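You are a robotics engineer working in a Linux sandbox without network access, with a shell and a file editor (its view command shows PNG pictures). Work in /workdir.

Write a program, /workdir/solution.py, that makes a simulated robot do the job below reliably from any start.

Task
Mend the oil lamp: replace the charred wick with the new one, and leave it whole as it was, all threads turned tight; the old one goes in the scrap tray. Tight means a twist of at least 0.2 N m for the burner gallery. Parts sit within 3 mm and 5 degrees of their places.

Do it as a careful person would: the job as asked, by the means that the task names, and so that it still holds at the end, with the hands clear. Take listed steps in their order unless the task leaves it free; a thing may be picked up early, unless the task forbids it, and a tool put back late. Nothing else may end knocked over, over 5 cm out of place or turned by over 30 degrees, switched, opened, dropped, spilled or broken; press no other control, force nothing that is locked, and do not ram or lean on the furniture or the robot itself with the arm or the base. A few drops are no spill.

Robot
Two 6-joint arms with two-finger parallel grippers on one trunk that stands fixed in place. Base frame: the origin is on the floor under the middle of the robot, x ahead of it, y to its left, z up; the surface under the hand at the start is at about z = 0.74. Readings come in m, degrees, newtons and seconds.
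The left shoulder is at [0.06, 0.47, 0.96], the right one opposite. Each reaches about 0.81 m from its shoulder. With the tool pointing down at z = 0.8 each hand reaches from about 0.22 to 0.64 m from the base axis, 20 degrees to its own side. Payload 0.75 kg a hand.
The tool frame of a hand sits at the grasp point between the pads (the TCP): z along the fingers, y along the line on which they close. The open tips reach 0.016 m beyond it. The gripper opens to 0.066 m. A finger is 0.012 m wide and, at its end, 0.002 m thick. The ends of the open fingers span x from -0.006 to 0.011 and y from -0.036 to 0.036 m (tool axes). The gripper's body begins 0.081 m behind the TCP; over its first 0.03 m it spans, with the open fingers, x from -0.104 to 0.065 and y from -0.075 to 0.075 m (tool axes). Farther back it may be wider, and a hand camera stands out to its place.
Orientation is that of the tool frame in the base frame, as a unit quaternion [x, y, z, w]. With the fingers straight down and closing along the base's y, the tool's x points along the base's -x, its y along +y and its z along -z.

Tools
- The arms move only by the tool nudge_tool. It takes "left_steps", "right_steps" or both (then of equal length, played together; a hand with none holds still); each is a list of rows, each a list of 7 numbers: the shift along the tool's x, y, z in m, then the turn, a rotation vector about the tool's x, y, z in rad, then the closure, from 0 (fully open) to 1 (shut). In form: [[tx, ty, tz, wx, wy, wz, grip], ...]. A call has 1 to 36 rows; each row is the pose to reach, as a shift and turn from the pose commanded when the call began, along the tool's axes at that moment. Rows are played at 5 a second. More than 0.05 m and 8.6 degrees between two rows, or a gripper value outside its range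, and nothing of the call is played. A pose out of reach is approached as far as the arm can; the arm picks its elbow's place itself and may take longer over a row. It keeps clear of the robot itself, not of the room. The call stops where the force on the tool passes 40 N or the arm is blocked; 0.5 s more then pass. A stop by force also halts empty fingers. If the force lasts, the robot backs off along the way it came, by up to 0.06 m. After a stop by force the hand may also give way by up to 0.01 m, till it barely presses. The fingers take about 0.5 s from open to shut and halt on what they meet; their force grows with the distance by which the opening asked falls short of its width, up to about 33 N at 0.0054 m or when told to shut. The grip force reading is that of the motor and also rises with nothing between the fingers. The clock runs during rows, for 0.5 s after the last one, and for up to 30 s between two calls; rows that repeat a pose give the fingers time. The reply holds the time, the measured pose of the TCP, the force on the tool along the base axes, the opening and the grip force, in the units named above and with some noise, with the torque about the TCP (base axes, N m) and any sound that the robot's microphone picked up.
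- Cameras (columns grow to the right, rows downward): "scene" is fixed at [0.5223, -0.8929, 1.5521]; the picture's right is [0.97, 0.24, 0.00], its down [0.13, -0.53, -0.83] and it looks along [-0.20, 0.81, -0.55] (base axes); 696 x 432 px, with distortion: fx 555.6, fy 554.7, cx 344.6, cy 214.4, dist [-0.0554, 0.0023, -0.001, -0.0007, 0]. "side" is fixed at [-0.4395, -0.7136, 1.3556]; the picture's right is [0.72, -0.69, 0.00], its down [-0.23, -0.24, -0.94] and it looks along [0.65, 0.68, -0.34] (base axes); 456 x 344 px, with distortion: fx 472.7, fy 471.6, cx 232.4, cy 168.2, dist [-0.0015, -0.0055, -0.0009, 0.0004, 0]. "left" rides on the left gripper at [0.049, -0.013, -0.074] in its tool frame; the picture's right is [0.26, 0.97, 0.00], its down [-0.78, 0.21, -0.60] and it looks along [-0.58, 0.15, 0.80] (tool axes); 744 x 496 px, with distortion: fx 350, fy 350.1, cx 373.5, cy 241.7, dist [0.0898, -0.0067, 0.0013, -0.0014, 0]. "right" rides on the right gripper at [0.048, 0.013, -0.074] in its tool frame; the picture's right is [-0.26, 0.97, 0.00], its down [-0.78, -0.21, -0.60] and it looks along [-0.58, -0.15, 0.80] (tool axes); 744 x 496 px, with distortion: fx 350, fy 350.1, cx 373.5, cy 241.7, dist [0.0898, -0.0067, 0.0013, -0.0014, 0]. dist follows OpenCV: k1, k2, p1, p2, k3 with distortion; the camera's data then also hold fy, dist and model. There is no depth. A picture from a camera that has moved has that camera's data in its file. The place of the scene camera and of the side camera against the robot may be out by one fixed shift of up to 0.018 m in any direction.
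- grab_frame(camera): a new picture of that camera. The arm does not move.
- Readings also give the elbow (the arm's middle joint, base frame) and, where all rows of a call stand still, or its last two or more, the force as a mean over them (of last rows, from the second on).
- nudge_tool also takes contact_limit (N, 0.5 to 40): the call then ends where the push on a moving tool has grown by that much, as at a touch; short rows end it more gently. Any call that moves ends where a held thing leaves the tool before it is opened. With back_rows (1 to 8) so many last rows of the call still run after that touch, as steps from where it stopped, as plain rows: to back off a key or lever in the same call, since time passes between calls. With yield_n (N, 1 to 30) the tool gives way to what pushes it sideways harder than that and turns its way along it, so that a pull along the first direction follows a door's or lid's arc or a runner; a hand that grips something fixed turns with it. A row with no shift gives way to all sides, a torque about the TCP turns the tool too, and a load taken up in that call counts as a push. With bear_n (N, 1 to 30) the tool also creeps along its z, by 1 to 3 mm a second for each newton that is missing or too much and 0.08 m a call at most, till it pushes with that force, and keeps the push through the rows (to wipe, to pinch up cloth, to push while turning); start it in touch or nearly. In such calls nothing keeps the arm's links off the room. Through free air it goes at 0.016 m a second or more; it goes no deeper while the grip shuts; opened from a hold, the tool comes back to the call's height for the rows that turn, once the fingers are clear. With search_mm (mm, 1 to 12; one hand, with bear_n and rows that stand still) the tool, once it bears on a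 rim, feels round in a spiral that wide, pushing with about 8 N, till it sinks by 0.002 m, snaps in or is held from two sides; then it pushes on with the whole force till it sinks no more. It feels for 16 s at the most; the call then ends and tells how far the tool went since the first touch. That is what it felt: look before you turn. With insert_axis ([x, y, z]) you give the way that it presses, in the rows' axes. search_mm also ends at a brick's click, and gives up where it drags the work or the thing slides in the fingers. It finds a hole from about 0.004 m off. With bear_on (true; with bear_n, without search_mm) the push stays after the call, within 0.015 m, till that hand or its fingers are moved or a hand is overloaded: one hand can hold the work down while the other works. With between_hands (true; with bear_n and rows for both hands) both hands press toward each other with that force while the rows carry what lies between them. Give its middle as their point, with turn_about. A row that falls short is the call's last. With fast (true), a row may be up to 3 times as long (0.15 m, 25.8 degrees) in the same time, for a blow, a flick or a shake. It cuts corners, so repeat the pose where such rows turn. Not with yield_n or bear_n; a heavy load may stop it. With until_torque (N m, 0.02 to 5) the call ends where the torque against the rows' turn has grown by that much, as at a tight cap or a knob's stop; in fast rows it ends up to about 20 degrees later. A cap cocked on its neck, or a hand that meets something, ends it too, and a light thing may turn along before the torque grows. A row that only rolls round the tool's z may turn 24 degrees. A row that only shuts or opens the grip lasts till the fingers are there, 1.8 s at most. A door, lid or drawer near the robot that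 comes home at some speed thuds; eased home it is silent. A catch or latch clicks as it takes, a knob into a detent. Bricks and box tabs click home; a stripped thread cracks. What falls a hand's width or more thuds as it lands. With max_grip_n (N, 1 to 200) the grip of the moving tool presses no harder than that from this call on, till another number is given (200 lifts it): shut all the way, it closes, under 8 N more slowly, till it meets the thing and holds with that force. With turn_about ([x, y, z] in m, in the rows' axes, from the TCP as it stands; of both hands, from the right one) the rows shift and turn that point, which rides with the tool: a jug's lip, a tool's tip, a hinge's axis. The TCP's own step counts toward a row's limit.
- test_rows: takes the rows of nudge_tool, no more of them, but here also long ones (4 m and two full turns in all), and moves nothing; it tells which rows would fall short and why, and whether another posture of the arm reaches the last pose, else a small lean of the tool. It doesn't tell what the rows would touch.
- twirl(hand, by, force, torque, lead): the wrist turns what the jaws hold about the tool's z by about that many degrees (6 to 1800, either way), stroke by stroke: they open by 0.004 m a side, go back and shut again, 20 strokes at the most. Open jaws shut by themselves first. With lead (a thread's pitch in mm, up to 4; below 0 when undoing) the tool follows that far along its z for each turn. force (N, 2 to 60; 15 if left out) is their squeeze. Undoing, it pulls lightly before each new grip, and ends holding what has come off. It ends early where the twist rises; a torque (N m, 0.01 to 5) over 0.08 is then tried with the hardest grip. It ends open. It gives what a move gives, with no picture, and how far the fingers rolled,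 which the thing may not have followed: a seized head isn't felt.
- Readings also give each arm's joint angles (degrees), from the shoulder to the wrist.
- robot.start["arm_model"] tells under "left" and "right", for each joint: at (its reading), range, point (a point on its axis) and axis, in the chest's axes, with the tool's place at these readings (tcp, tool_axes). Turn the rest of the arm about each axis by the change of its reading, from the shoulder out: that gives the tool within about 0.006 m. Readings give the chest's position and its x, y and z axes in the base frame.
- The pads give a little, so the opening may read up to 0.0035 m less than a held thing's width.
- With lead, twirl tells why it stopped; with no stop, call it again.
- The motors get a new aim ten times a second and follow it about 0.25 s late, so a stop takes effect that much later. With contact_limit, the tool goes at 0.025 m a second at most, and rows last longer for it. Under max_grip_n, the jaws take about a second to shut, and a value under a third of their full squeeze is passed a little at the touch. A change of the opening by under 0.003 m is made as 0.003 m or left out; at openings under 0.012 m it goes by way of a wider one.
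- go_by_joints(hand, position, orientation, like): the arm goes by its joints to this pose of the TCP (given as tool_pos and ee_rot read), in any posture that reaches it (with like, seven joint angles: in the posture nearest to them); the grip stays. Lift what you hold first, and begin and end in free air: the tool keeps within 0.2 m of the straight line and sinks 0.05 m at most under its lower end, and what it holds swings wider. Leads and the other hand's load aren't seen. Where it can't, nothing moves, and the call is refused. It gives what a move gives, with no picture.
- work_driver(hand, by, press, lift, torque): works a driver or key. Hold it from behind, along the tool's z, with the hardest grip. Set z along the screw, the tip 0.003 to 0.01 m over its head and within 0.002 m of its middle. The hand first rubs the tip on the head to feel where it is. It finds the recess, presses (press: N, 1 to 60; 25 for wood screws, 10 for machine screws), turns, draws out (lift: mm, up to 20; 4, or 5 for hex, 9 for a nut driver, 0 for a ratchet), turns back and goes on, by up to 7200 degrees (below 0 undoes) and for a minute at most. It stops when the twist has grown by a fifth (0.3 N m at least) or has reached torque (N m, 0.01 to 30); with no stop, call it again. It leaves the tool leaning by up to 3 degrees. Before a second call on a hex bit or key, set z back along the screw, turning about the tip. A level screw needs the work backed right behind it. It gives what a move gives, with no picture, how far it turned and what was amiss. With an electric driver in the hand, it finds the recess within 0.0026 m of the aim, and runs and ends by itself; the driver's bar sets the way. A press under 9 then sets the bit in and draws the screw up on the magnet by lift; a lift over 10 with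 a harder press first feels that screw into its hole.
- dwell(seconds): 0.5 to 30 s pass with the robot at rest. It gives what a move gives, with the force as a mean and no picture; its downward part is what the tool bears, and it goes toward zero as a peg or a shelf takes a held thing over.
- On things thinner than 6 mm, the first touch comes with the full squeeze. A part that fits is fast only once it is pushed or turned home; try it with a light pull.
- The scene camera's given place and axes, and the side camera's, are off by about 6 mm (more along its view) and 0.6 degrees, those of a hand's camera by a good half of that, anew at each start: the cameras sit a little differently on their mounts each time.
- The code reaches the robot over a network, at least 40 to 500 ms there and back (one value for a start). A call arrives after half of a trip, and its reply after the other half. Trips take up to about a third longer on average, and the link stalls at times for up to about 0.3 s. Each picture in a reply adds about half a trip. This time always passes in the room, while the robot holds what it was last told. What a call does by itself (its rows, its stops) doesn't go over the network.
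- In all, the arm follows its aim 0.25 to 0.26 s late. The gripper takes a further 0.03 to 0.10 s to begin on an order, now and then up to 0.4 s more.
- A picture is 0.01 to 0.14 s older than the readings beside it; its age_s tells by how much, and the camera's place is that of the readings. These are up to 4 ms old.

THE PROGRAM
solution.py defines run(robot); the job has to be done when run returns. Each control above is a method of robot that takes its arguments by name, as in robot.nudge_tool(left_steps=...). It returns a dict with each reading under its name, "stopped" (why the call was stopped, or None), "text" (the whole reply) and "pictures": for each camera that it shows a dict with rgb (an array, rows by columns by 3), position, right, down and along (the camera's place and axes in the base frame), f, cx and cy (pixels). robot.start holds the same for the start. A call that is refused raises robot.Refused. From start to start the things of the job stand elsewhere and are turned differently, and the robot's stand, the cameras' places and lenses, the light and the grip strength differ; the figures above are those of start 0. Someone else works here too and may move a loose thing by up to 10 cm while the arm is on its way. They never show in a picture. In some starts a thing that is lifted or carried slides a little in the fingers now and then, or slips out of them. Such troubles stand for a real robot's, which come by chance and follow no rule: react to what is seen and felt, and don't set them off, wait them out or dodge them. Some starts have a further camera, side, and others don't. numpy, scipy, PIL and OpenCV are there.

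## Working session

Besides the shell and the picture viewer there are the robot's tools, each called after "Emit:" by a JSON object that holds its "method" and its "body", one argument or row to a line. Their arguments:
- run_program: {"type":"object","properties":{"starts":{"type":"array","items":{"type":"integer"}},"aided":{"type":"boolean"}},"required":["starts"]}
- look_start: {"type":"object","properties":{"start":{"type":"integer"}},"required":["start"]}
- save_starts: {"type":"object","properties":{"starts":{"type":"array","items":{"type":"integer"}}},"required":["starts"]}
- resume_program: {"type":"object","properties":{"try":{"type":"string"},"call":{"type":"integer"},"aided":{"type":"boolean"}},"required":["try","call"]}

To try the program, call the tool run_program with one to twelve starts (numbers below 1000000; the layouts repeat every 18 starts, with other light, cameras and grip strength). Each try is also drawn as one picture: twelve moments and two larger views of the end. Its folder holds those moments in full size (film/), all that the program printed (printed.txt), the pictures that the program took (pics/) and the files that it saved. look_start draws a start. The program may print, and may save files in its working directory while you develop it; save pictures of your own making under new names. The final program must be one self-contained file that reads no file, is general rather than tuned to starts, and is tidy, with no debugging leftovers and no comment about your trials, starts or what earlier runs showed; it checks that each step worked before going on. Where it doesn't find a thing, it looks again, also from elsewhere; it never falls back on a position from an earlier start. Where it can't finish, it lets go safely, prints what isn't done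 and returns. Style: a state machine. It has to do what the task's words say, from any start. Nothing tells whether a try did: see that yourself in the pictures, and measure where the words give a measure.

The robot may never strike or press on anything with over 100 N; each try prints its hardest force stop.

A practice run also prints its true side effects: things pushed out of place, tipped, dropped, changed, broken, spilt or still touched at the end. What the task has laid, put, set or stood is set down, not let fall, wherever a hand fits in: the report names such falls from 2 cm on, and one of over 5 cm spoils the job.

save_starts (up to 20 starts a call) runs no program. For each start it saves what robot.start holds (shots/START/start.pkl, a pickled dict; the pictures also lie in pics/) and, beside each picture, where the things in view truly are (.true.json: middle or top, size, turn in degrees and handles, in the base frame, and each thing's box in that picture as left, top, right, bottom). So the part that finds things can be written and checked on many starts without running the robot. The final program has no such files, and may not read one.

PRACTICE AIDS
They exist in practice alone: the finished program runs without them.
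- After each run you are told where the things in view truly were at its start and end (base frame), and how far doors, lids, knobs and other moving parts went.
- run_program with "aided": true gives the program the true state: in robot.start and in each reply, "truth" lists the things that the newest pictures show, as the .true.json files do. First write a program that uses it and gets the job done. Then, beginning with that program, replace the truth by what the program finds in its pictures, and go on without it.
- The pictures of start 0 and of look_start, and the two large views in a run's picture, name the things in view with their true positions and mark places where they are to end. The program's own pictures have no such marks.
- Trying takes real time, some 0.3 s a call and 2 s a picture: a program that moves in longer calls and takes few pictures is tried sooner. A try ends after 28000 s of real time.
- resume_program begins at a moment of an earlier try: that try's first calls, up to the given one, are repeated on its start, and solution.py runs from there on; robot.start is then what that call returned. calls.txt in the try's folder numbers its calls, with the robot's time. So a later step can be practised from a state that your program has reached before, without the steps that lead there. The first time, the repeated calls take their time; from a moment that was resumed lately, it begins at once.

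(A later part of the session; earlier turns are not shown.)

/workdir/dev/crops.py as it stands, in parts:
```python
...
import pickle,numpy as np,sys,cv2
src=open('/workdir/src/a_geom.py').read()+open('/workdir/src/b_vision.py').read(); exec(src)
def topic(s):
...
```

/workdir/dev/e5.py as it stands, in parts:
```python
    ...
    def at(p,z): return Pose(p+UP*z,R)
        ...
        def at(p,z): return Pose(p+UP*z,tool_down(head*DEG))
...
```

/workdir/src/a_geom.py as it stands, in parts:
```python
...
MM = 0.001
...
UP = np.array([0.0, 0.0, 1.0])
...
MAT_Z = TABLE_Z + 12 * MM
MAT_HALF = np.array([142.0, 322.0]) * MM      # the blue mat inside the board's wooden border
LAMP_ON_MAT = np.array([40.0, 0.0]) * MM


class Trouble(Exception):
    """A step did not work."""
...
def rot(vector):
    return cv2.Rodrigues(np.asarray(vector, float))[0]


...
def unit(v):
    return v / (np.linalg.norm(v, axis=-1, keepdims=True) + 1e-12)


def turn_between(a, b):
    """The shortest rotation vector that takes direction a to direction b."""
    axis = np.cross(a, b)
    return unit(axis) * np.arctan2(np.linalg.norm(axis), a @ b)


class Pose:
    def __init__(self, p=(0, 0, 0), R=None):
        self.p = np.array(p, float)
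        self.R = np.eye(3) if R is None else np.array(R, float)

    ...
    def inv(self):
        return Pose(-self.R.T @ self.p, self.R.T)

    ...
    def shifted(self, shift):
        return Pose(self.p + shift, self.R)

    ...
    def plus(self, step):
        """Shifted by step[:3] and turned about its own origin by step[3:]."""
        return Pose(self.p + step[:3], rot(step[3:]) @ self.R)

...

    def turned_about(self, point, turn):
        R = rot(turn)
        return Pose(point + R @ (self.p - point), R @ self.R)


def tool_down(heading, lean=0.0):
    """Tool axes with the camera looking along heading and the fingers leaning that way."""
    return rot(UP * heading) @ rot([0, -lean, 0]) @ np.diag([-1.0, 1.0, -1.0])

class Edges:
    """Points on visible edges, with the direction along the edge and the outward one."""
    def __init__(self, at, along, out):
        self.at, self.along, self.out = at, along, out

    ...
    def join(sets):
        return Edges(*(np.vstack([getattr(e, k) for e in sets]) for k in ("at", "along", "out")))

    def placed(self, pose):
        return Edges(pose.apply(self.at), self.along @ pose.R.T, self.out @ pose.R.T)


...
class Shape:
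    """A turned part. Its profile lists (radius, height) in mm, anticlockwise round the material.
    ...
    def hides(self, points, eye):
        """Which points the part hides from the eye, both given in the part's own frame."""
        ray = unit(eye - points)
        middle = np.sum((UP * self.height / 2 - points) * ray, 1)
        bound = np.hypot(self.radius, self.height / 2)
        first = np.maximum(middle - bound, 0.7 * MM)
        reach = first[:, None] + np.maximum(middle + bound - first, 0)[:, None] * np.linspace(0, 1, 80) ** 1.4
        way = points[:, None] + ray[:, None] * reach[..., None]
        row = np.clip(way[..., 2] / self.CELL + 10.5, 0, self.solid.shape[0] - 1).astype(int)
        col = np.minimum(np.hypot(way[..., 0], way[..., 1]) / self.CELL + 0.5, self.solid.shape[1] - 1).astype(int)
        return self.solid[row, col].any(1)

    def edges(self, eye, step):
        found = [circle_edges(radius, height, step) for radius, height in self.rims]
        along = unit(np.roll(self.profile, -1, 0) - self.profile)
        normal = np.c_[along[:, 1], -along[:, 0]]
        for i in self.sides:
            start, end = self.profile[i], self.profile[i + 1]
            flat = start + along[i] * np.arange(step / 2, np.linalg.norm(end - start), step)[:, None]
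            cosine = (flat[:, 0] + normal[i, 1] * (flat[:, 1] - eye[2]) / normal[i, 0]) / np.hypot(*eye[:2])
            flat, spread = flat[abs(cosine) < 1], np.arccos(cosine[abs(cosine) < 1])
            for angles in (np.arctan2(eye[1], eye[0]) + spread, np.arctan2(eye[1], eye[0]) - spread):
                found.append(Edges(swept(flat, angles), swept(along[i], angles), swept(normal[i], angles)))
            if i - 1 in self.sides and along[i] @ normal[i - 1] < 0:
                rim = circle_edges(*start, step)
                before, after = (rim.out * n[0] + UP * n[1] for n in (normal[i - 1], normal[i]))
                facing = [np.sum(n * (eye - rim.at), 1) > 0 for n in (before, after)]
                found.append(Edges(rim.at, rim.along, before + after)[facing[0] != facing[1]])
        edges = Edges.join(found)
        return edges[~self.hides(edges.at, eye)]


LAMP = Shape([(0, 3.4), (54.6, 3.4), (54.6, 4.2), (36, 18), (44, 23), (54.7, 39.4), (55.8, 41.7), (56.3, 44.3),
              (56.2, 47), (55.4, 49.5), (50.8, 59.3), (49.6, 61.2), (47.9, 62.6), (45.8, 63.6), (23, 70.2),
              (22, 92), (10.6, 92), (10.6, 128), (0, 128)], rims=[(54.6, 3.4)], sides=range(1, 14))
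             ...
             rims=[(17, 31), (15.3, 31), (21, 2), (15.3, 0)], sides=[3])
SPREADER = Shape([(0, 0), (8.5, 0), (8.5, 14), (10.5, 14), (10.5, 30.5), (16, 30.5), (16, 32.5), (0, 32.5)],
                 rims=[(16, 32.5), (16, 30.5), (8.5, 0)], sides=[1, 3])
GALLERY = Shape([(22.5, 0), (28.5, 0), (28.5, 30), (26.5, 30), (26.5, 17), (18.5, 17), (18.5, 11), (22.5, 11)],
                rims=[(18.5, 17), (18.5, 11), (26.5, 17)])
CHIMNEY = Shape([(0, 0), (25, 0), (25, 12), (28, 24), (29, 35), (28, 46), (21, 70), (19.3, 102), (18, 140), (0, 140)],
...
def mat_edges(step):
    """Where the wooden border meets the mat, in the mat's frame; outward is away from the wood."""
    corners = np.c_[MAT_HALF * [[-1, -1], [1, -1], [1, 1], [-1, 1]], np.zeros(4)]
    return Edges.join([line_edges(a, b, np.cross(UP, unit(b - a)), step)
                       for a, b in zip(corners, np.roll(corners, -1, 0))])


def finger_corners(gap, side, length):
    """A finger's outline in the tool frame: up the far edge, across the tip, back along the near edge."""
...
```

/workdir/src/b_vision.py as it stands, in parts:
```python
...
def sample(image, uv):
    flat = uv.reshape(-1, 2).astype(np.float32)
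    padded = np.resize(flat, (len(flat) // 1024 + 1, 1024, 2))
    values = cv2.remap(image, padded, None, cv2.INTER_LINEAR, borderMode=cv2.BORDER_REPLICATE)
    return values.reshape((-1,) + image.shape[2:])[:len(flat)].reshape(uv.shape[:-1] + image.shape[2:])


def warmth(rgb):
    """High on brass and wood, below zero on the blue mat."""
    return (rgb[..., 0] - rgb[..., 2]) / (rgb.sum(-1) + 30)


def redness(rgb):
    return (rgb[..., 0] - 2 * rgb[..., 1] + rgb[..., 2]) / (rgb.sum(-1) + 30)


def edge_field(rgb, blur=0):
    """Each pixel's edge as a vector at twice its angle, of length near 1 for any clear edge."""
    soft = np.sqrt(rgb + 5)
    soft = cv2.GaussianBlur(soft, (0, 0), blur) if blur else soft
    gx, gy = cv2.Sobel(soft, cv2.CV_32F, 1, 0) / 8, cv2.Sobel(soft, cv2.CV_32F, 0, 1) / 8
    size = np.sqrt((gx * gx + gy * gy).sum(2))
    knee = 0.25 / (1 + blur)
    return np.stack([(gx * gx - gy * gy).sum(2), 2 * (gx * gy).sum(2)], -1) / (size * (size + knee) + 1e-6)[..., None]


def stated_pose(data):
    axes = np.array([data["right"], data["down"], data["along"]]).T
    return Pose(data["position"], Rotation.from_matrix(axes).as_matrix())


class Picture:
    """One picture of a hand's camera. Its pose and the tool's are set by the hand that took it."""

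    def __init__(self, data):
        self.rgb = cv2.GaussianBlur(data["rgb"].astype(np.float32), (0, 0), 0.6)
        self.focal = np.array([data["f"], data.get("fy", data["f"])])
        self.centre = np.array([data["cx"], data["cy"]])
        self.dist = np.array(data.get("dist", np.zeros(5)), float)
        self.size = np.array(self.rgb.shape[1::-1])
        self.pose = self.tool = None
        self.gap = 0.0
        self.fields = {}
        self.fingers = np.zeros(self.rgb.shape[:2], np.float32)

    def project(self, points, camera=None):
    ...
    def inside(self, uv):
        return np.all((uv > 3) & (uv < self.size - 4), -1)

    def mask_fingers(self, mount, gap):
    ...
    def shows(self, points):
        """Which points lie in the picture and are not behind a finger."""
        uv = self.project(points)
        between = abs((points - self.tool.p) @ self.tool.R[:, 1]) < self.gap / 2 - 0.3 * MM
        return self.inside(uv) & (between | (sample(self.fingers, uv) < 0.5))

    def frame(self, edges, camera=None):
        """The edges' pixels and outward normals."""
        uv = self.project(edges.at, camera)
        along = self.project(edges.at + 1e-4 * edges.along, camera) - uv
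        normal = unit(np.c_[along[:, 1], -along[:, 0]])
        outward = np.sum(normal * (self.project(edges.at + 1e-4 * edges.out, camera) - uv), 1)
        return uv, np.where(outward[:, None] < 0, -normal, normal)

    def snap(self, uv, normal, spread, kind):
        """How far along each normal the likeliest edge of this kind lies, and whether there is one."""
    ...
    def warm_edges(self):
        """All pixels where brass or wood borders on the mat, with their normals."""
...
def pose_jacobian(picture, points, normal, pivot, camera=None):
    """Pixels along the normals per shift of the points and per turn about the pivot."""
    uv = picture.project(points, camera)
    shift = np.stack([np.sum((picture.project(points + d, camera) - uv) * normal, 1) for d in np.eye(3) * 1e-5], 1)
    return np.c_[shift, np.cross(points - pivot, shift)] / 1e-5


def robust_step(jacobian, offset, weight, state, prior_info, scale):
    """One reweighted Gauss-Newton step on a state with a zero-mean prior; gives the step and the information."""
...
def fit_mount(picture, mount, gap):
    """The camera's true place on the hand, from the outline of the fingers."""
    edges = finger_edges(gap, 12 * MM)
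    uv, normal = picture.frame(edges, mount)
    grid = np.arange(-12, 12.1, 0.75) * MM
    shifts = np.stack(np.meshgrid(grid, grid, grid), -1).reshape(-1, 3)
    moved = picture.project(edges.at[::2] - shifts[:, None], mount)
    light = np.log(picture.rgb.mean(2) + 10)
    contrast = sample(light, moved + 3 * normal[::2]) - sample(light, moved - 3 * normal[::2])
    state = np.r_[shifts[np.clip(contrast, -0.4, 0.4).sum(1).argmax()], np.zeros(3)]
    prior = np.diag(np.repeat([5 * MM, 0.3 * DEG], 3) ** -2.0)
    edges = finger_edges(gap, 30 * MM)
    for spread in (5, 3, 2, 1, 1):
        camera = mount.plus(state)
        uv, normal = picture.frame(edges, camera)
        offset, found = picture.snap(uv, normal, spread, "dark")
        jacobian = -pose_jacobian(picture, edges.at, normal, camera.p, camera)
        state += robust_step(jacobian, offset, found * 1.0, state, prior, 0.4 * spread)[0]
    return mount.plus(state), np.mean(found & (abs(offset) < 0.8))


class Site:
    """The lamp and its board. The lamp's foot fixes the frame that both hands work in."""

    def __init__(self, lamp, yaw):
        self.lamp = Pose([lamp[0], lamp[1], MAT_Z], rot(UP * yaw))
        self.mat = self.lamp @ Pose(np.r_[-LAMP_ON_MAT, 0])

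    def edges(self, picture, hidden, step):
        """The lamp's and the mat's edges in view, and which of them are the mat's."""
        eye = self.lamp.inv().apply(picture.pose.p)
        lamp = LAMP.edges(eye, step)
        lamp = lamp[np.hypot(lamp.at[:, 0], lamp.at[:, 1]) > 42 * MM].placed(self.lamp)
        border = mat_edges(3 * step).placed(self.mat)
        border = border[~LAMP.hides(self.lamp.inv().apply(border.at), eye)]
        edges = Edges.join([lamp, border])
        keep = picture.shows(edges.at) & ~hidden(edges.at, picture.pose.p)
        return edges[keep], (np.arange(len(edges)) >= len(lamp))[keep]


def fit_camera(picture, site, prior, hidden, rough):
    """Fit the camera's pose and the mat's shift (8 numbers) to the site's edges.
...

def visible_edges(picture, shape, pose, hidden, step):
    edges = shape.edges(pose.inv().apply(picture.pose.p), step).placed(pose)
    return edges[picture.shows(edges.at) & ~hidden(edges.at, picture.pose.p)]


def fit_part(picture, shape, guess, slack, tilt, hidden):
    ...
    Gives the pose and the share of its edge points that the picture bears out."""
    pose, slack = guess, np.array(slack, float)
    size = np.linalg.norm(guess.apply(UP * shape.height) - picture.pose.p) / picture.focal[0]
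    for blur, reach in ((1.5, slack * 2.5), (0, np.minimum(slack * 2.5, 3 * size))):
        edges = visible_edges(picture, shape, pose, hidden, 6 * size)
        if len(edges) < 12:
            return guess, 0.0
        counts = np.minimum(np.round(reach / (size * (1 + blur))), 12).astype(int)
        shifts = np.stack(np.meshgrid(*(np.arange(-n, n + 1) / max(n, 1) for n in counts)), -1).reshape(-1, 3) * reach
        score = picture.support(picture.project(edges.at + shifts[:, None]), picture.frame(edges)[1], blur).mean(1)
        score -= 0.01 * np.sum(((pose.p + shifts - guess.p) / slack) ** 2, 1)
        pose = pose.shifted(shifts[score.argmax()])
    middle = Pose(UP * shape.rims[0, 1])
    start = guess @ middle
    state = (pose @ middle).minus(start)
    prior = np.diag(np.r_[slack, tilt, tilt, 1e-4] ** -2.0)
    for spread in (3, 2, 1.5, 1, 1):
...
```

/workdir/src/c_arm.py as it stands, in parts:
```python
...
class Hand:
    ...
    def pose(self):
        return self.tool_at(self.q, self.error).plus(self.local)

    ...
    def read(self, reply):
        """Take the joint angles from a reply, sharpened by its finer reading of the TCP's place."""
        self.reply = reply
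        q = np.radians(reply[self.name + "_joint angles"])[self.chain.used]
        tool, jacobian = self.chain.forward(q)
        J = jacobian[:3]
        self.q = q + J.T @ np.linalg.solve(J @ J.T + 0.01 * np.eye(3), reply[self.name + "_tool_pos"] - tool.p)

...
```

View /workdir/pics/m.jpg

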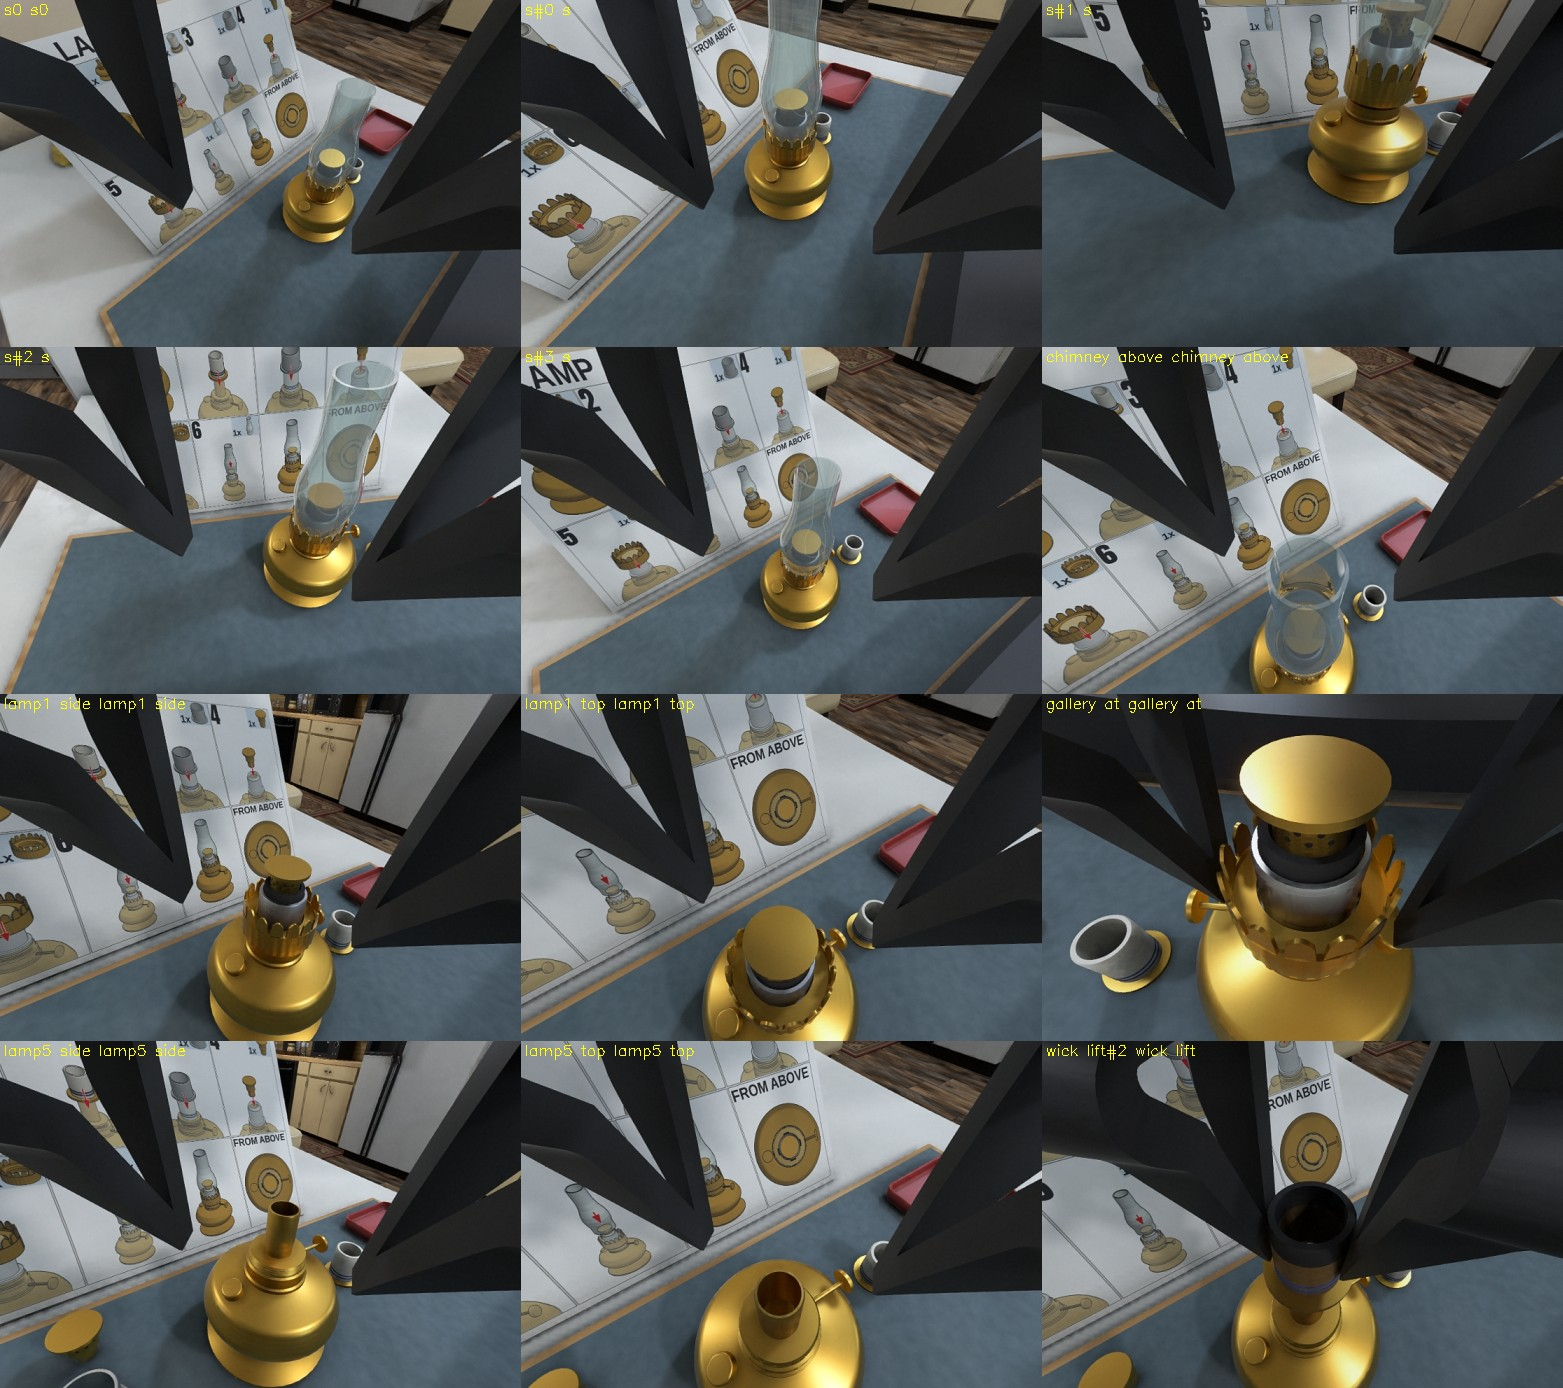

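```bash
cd /workdir && cat > dev/shots.py <<'EOF'
import pickle,json,glob,numpy as np,cv2
def load_src(n=9):
    import glob; return ''.join(open(f).read() for f in sorted(glob.glob('/workdir/src/*.py'))[:n])
def shot(s):
    st=pickle.load(open('/workdir/shots/%d/start.pkl'%s,'rb')); T={}
    for f in glob.glob('/workdir/shots/%d/pics/*.true.json'%s):
        for t in json.load(open(f))['things']: T[t['name']]=t
    return st,T
EOF
cat > /tmp/col.py <<'EOF'
import sys; sys.path.insert(0,'/workdir/dev')
from shots import *
exec(load_src(2)); np.set_printoptions(precision=2,suppress=True,linewidth=200,floatmode='fixed',sign=' ')
for s in range(18):
    st,T=shot(s); L=np.array(T['oil lamp']['centre']); out=[]
    for cam in ('left','right'):
        p=Picture(st['pictures'][cam]); p.pose=stated_pose(st['pictures'][cam])
        g=np.stack(np.meshgrid(np.arange(-.13,.06,.005),np.arange(-.27,.27,.005),[0]),-1).reshape(-1,3)+[L[0],L[1],MAT_Z]
        uv=p.project(g); c=sample(p.rgb,uv[p.inside(uv)]); c=c[c.sum(1)>150]
        w=warmth(c); m=c[w<np.percentile(w,50)]
        al=p.rgb.reshape(-1,3); wh=al[(al.min(1)>np.percentile(al.min(1),88))]
        out+=[cam[0],np.median(m,0).astype(int),'w%.3f'%np.median(warmth(m)),'white',np.median(wh,0).astype(int),'w%.3f'%np.median(warmth(wh))]
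    print(s,*out)
EOF
python3 /tmp/col.py
```

```text
0 l [  77   93  102] w-0.083 white [ 189  194  195] w-0.013 r [  87  105  116] w-0.082 white [ 214  220  223] w-0.012
1 l [ 71  80  79] w-0.031 white [ 182  176  163] w0.029 r [ 72  83  85] w-0.045 white [ 189  187  177] w0.020
2 l [ 79  93  95] w-0.053 white [ 209  210  201] w0.009 r [ 87  96  97] w-0.032 white [ 211  203  189] w0.032
3 l [ 78  93  99] w-0.070 white [ 189  193  189] w0.003 r [ 71  86  94] w-0.085 white [ 200  208  211] w-0.015
4 l [  90  104  102] w-0.037 white [ 201  200  183] w0.026 r [ 79  93  97] w-0.060 white [ 200  203  197] w0.004
5 l [ 65  83  90] w-0.093 white [ 163  176  177] w-0.027 r [ 81  91  96] w-0.049 white [ 209  203  199] w0.014
6 l [  80   96  105] w-0.082 white [ 175  182  183] w-0.013 r [ 62  74  80] w-0.071 white [ 158  160  158] w-0.000
7 l [ 61  72  73] w-0.048 white [ 171  172  164] w0.007 r [ 73  86  90] w-0.060 white [ 190  193  186] w0.007
8 l [  95  104  105] w-0.030 white [ 222  208  196] w0.036 r [ 83  93  94] w-0.039 white [ 207  201  190] w0.025
9 l [ 77  91  95] w-0.058 white [ 195  195  188] w0.010 r [  87  103  110] w-0.069 white [ 215  217  213] w0.001
10 l [ 74  87  92] w-0.064 white [ 185  187  185] w-0.003 r [  95  106  113] w-0.052 white [ 233  226  224] w0.012
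11 l [  81   96  100] w-0.062 white [ 186  188  179] w0.011 r [  77   92  100] w-0.076 white [ 194  197  197] w-0.006
12 l [ 75  91  97] w-0.073 white [ 191  196  192] w-0.008 r [ 75  88  92] w-0.060 white [ 186  187  180] w0.008
13 l [ 83  97  99] w-0.050 white [ 213  213  206] w0.010 r [ 79  88  90] w-0.041 white [ 199  192  182] w0.028
14 l [ 74  80  84] w-0.037 white [ 182  169  165] w0.028 r [  92  109  115] w-0.066 white [ 226  229  225] w0.001
15 l [ 74  86  89] w-0.051 white [ 190  189  179] w0.014 r [ 79  92  98] w-0.065 white [ 193  193  190] w0.005
16 l [ 69  80  82] w-0.050 white [ 168  168  163] w0.010 r [ 77  90  93] w-0.056 white [ 196  195  189] w0.007
17 l [ 78  90  94] w-0.057 white [ 189  187  181] w0.010 r [  94  108  113] w-0.057 white [ 226  224  217] w0.011
```

```bash
cd /workdir && mkdir -p old && cp -r src old/src_v1 && python3 - <<'EOF'
import re
a=open('src/a_geom.py').read()
a=a.replace('''LAMP_ON_MAT = np.array([40.0, 0.0]) * MM
''','')
a=a.replace('''def turn_between(a, b):''','''def lattice(*axes):
    return np.stack(np.meshgrid(*axes, indexing="ij"), -1).reshape(-1, len(axes))


def bearing(vector):
    return np.arctan2(vector[1], vector[0])


def ahead(heading):
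    return np.array([np.cos(heading), np.sin(heading), 0.0])


def apart(a, b):
    """The level distance between places."""
    return np.linalg.norm((a - b)[..., :2], axis=-1)


def turn_between(a, b):''')
a=a.replace('''    def turned_about(self, point, turn):
        R = rot(turn)
        return Pose(point + R @ (self.p - point), R @ self.R)
''','''    def turned_about(self, point, turn):
        R = rot(turn)
        return Pose(point + R @ (self.p - point), R @ self.R)

    @property
    def tilt(self):
        return np.arccos(np.clip(self.R[2, 2], -1, 1))
''')
a=a.replace('''        ray = unit(eye - points)
        middle = np.sum((UP * self.height / 2 - points) * ray, 1)
        bound = np.hypot(self.radius, self.height / 2)
        first''','''        ray, to_middle = unit(eye - points), UP * self.height / 2 - points
        middle = np.sum(to_middle * ray, 1)
        bound = np.hypot(self.radius, self.height / 2)
        near = np.sum(to_middle ** 2, 1) - middle ** 2 < bound ** 2
        points, ray, middle = points[near], ray[near], middle[near]
        first''')
a=a.replace('''        return self.solid[row, col].any(1)
''','''        near[near] = self.solid[row, col].any(1)
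        return near
''')
a=a.replace("np.arctan2(eye[1], eye[0]) + spread, np.arctan2(eye[1], eye[0]) - spread","bearing(eye) + spread, bearing(eye) - spread")
a=a.replace('''SPREADER = Shape([(0, 0), (8.5, 0), (8.5, 14), (10.5, 14), (10.5, 30.5), (16, 30.5), (16, 32.5), (0, 32.5)],
                 rims=[(16, 32.5), (16, 30.5), (8.5, 0)], sides=[1, 3])''','''SPREADER = Shape([(0, 0), (7.3, 0), (8.5, 14), (10.5, 14), (10.5, 30.5), (16, 30.5), (16, 32.5), (0, 32.5)],
                 rims=[(16, 32.5), (16, 30.5), (7.3, 0)], sides=[1, 3])''')
a=a.replace('''(18.5, 17), (18.5, 11), (22.5, 11)],
                rims=[(18.5, 17), (18.5, 11), (26.5, 17)])''','''(18.5, 17), (18.5, 13), (22.5, 13)],
                rims=[(18.5, 17), (18.5, 13), (26.5, 17)])''')
a+='''

def gripper_hull(gap):
    """Points on the outside of the fingers, the camera and the gripper's body, in the tool frame."""
    fingers = [np.linspace(c[i], c[j], 7) for c in (finger_corners(gap, side, 70 * MM) for side in (-1, 1))
               for i, j in ((1, 0), (3, 4))]
    camera = lattice([28, 47, 66, 85], [-40, -20, 0, 20, 40], [-55]) * MM
    body = lattice(np.linspace(-104, 65, 10), np.linspace(-75, 75, 9), [-81]) * MM
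    back = lattice([-110, 85], np.linspace(-80, 80, 9), [-115, -150]) * MM
    return np.vstack(fingers + [camera, body, back])
'''
open('src/a_geom.py','w').write(a)

b=open('src/b_vision.py').read()
b=b.replace('''def edge_field(''','''def like_brass(rgb):
    return (warmth(rgb) > 0.13) & (redness(rgb) < 0.33 * warmth(rgb))


def like_mat(rgb):
    return (warmth(rgb) < -0.035) & (rgb.sum(-1) > 130) & (rgb.sum(-1) < 420)


def like_tray(rgb):
    return (redness(rgb) > 0.17) & (redness(rgb) > 0.7 * warmth(rgb))


def white_balance(rgb):
    """The gain of each colour that makes the picture's palest parts a neutral light grey."""
    pixels = rgb.reshape(-1, 3).astype(np.float32)
    return 200 / np.median(pixels[pixels.min(1) >= np.percentile(pixels.min(1), 88)], 0)


def edge_field(''')
b=b.replace('''    def __init__(self, data):
        self.rgb = cv2.GaussianBlur(data["rgb"].astype(np.float32), (0, 0), 0.6)''','''    def __init__(self, data, gain):
        self.rgb = cv2.GaussianBlur((data["rgb"] * gain).astype(np.float32), (0, 0), 0.6)''')
b=b.replace('''    def frame(self, edges, camera=None):''','''    def top_view(self, z, cell):
        """The picture laid onto a level of the work area: the cells' places, colours, and which are in view."""
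        x, y = np.arange(0.1, 0.7, cell), np.arange(-0.45, 0.65, cell)
        places = lattice(x, y, [z]).reshape(len(x), len(y), 3)
        uv = self.project(places)
        return places, sample(self.rgb, uv), self.inside(uv) & (sample(self.fingers, uv) < 0.5)

    def frame(self, edges, camera=None):''')
b=b.replace("    shifts = np.stack(np.meshgrid(grid, grid, grid), -1).reshape(-1, 3)\n","    shifts = lattice(grid, grid, grid)\n")
b=b.replace("np.stack(np.meshgrid(*(np.arange(-n, n + 1) / max(n, 1) for n in counts)), -1).reshape(-1, 3) * reach","lattice(*(np.arange(-n, n + 1) / max(n, 1) for n in counts)) * reach")
i=b.index('class Site:'); j=b.index('def visible_edges')
b=b[:i]+'''def fit_camera(picture, mat, lamp, prior, hidden, rough):
    """Fit changes of the camera's pose (6 numbers), the mat's (x, y, turn) and the lamp's (x, y) to their edges.

    Gives the 11 numbers, their covariance, and for the mat and the lamp how many edge points agree, of how many."""
    camera, tool = picture.pose, picture.tool
    prior_info, state = np.linalg.inv(prior), np.zeros(11)

    def linearise(step):
        picture.pose = camera.plus(state[:6])
        picture.tool = picture.pose @ camera.inv() @ tool
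        fount = lamp.shifted(np.r_[state[9:], 0])
        eye = picture.pose.p - fount.p
        outline = LAMP.edges(eye, step)
        outline = outline[np.hypot(outline.at[:, 0], outline.at[:, 1]) > 42 * MM].placed(fount)
        border = mat_edges(3 * step).placed(mat.plus(np.r_[state[6:8], 0, 0, 0, state[8]]))
        edges = Edges.join([outline, border[~LAMP.hides(border.at - fount.p, eye)]])
        keep = picture.shows(edges.at) & ~hidden(edges.at, picture.pose.p)
        edges, on_mat = edges[keep], (np.arange(len(edges)) >= len(outline))[keep]
        uv, normal = picture.frame(edges)
        jacobian = pose_jacobian(picture, edges.at, normal, picture.pose.p)
        of_mat = np.c_[jacobian[:, :2], np.cross(edges.at - mat.p, jacobian[:, :3])[:, 2]]
        return uv, normal, np.c_[-jacobian, of_mat * on_mat[:, None], jacobian[:, :2] * ~on_mat[:, None]], on_mat

    if rough:
        seen, seen_normal = picture.warm_edges()
        for spread in np.repeat([40, 28, 20, 14, 10, 7, 5, 3], 2):
            uv, normal, jacobian, _ = linearise(2 * MM)
            if min(len(uv), len(seen)) < 20:
                break
            stretch = 3 * spread + 10
            distance, k = cKDTree(np.c_[uv, stretch * normal]).query(np.c_[seen, stretch * seen_normal])
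            offset = np.sum((seen - uv[k]) * normal[k], 1)
            weight = 0.5 / spread ** 2 / (1 + (distance / (spread + 3)) ** 2) ** 2
            state += robust_step(jacobian[k], offset, weight, state, prior_info, spread)[0]
    for spread in (7, 4, 2, 1, 1):
        uv, normal, jacobian, on_mat = linearise(1.5 * MM)
        offset, found = picture.snap(uv, normal, spread, "warm")
        step, info = robust_step(jacobian, offset, found * np.where(on_mat, 1.0, 0.5), state, prior_info, 0.5 * spread)
        state += step
    agree = found & (abs(offset) < 1)
    picture.pose, picture.tool = camera, tool
    return state, np.linalg.inv(info), [(np.sum(agree & kind), np.sum(kind)) for kind in (on_mat, ~on_mat)]


'''+b[j:]
b+='''

def correlate(image, kernel):
    return cv2.filter2D(image.astype(np.float32), -1, kernel.astype(np.float32), borderType=cv2.BORDER_CONSTANT)


def polar_kernel(radius, cell):
    """The radius and the angle of each cell in a square round the origin."""
    side = np.arange(-np.ceil(radius / cell), np.ceil(radius / cell) + 1) * cell
    return np.hypot(side, side[:, None]), np.arctan2(side[:, None], side)


def find_mat(picture):
    """Roughly where the mat lies: the place of its outline that holds most of its colour and least of others."""
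    cell = 4 * MM
    places, colours, seen = picture.top_view(MAT_Z, cell)
    evidence = seen * (like_mat(colours) - 1.0 * (colours.sum(-1) > 420))
    score = correlate(evidence, np.ones(np.round(2 * MAT_HALF / cell).astype(int))) * cell ** 2
    return Pose(places[score > score.max() - 1e-4].mean(0)) if score.max() > 0.02 else None


def find_lamp(picture):
    """Roughly where the lamp stands: a brass disc of its size with the mat round it."""
    cell = 3 * MM
    places, colours, seen = picture.top_view(MAT_Z + 45 * MM, cell)
    radius, _ = polar_kernel(85 * MM, cell)
    disc, ring = radius < 48 * MM, (radius > 66 * MM) & (radius < 85 * MM)
    brass = correlate(seen & like_brass(colours), disc / disc.sum())
    score = (brass > 0.5) * (brass + 0.6 * correlate(seen & like_mat(colours), ring / ring.sum()))
    return Pose(places.reshape(-1, 3)[score.argmax()] - UP * 45 * MM) if score.max() > 0.85 else None


def find_tray(picture):
    """The middle of the red tray, if enough of it is in view to tell."""
    places, colours, seen = picture.top_view(MAT_Z + 14 * MM, 2 * MM)
    red = cv2.morphologyEx((seen & like_tray(colours)).astype(np.uint8), cv2.MORPH_OPEN, np.ones((3, 3)))
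    for outline in sorted(cv2.findContours(red, cv2.RETR_EXTERNAL, cv2.CHAIN_APPROX_NONE)[0], key=len)[::-1]:
        (col, row), sides, _ = cv2.minAreaRect(outline)
        if np.all(abs(np.sort(sides) * 2 * MM - TRAY_SIZE) < 13 * MM):
            return Pose(places[int(round(row)), int(round(col))] - UP * 14 * MM)
    return None


def ring_places(picture, shape, foot_z, allowed, count=4):
    """The allowed places where the picture best shows the rims of such a part, standing upright."""
    cell, score = 1 * MM, 0
    radius, angle = polar_kernel(shape.radius + 3 * MM, cell)
    for height in np.unique(shape.rims[:, 1]):
        places, colours, seen = picture.top_view(foot_z + height, cell)
        field = edge_field(colours, 0.8) * seen[..., None]
        ring = sum(np.exp(-0.5 * ((radius - r) / cell) ** 2) for r, h in shape.rims if h == height)
        ring /= ring.sum() * (1 if height == shape.rims[0, 1] else 2)
        score += correlate(field[..., 0], ring * np.cos(2 * angle)) + correlate(field[..., 1], ring * np.sin(2 * angle))
    peaks = (score == cv2.dilate(score, np.ones((15, 15)))) & (score > 0.1)
    feet, score = places[peaks] * [1, 1, 0] + UP * foot_z, score[peaks]
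    return [foot for foot in feet[np.argsort(-score)] if allowed(foot)][:count]
'''
open('src/b_vision.py','w').write(b)
a=open('src/a_geom.py').read()
a=a.replace('''wooden border

''','''wooden border
TRAY_SIZE = np.array([90.0, 110.0]) * MM
TRAY_FLOOR = 4 * MM

''',1)
open('src/a_geom.py','w').write(a)
EOF
cat > /tmp/t1.py <<'EOF'
import sys,time; sys.path.insert(0,'/workdir/dev')
from shots import *
exec(load_src(2)); np.set_printoptions(precision=0,suppress=True,linewidth=200,floatmode='fixed',sign=' ')
for s in range(18):
    st,T=shot(s); L=np.array(T['oil lamp']['centre']); out=[]
    for cam in ('left','right'):
        d=st['pictures'][cam]; p=Picture(d,white_balance(d['rgb'])); p.pose=stated_pose(d)
        p.tool=Pose(st[cam+'_tool_pos'],Rotation.from_quat(st[cam+'_ee_rot']).as_matrix()); m=p.tool.inv()@p.pose
        m2,q=fit_mount(p,m,0.066); p.mask_fingers(m2,0.066)
        f=lambda a,n:'None' if a is None else str((a.p-T[n]['centre'])[:2]*1e3)
        out+=['|',cam[0],'mount q %.2f'%q,'mat',f(find_mat(p),'parts board'),'lamp',f(find_lamp(p),'oil lamp'),'tray',f(find_tray(p),'scrap tray')]
    print(s,*out)
EOF
time python3 /tmp/t1.py
```

```text
0 | l mount q 0.98 mat [-6. -3.] lamp [ 298.  175.] tray None | r mount q 0.99 mat [ -6. -17.] lamp [-17. -32.] tray [ -4. -17.]
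1 | l mount q 0.98 mat [ -2. -27.] lamp None tray None | r mount q 0.99 mat [ 10. -37.] lamp [ -5. -50.] tray [  0. -37.]
2 | l mount q 0.99 mat [  6.  25.] lamp [ 10.  31.] tray None | r mount q 0.99 mat [ 18. -17.] lamp [  1. -29.] tray [ 18. -17.]
3 | l mount q 0.99 mat [ 10. -11.] lamp None tray None | r mount q 1.00 mat [ 4. -3.] lamp [ -2. -20.] tray [-3. -4.]
4 | l mount q 0.99 mat [-6.  5.] lamp [-27.  19.] tray None | r mount q 0.96 mat [  0. -21.] lamp [ 168. -161.] tray [ -1. -20.]
5 | l mount q 1.00 mat [-4. -3.] lamp None tray None | r mount q 0.96 mat [-22. -15.] lamp [-20. -35.] tray [-26. -17.]
6 | l mount q 0.93 mat [ -4. -33.] lamp [-28. -16.] tray None | r mount q 0.96 mat [-18.   9.] lamp [-31. -10.] tray [-19.   6.]
7 | l mount q 1.00 mat [ 20.  19.] lamp None tray None | r mount q 0.98 mat [ 16. -19.] lamp [  1. -38.] tray [ 10. -19.]
8 | l mount q 0.99 mat [ 30. -17.] lamp [ 8. -4.] tray None | r mount q 0.98 mat [-8. 15.] lamp [-22. -13.] tray [-10.  11.]
9 | l mount q 1.00 mat [  4.  29.] lamp [  1.  40.] tray None | r mount q 0.98 mat [ -4. -19.] lamp [-20. -32.] tray [ -5. -14.]
10 | l mount q 1.00 mat [-12. -13.] lamp [ 298.   91.] tray None | r mount q 0.96 mat [-10.  -7.] lamp [-17. -20.] tray [-10.  -7.]
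11 | l mount q 0.99 mat [ 10.   1.] lamp [-10.   4.] tray None | r mount q 0.99 mat [ 4. -3.] lamp [ 182. -182.] tray [ 2. -2.]
12 | l mount q 1.00 mat [ 20.  17.] lamp None tray None | r mount q 0.98 mat [ 16. -15.] lamp [-17. -29.] tray [ 10. -11.]
13 | l mount q 0.96 mat [-2.  5.] lamp None tray None | r mount q 0.96 mat [ -4. -17.] lamp [-17. -38.] tray [ -2. -17.]
14 | l mount q 0.96 mat [-36. -29.] lamp [-25.  -2.] tray None | r mount q 0.97 mat [ 12. -19.] lamp [-16. -20.] tray [ 10. -19.]
15 | l mount q 0.99 mat [-4. 15.] lamp [-11.  19.] tray [-2. 17.] | r mount q 0.99 mat [ 20.  13.] lamp [ 4. -5.] tray [ 14.  11.]
16 | l mount q 0.97 mat [  0. -23.] lamp [ 2. -3.] tray None | r mount q 0.96 mat [ 6. -9.] lamp [-28. -12.] tray [ 5. -4.]
17 | l mount q 0.99 mat [ 18.  17.] lamp [-4. 17.] tray None | r mount q 0.99 mat [ 2.  9.] lamp [-16.   2.] tray [ 0.  7.]
real	0m5.631s
user	0m5.418s
sys	0m0.625s
```

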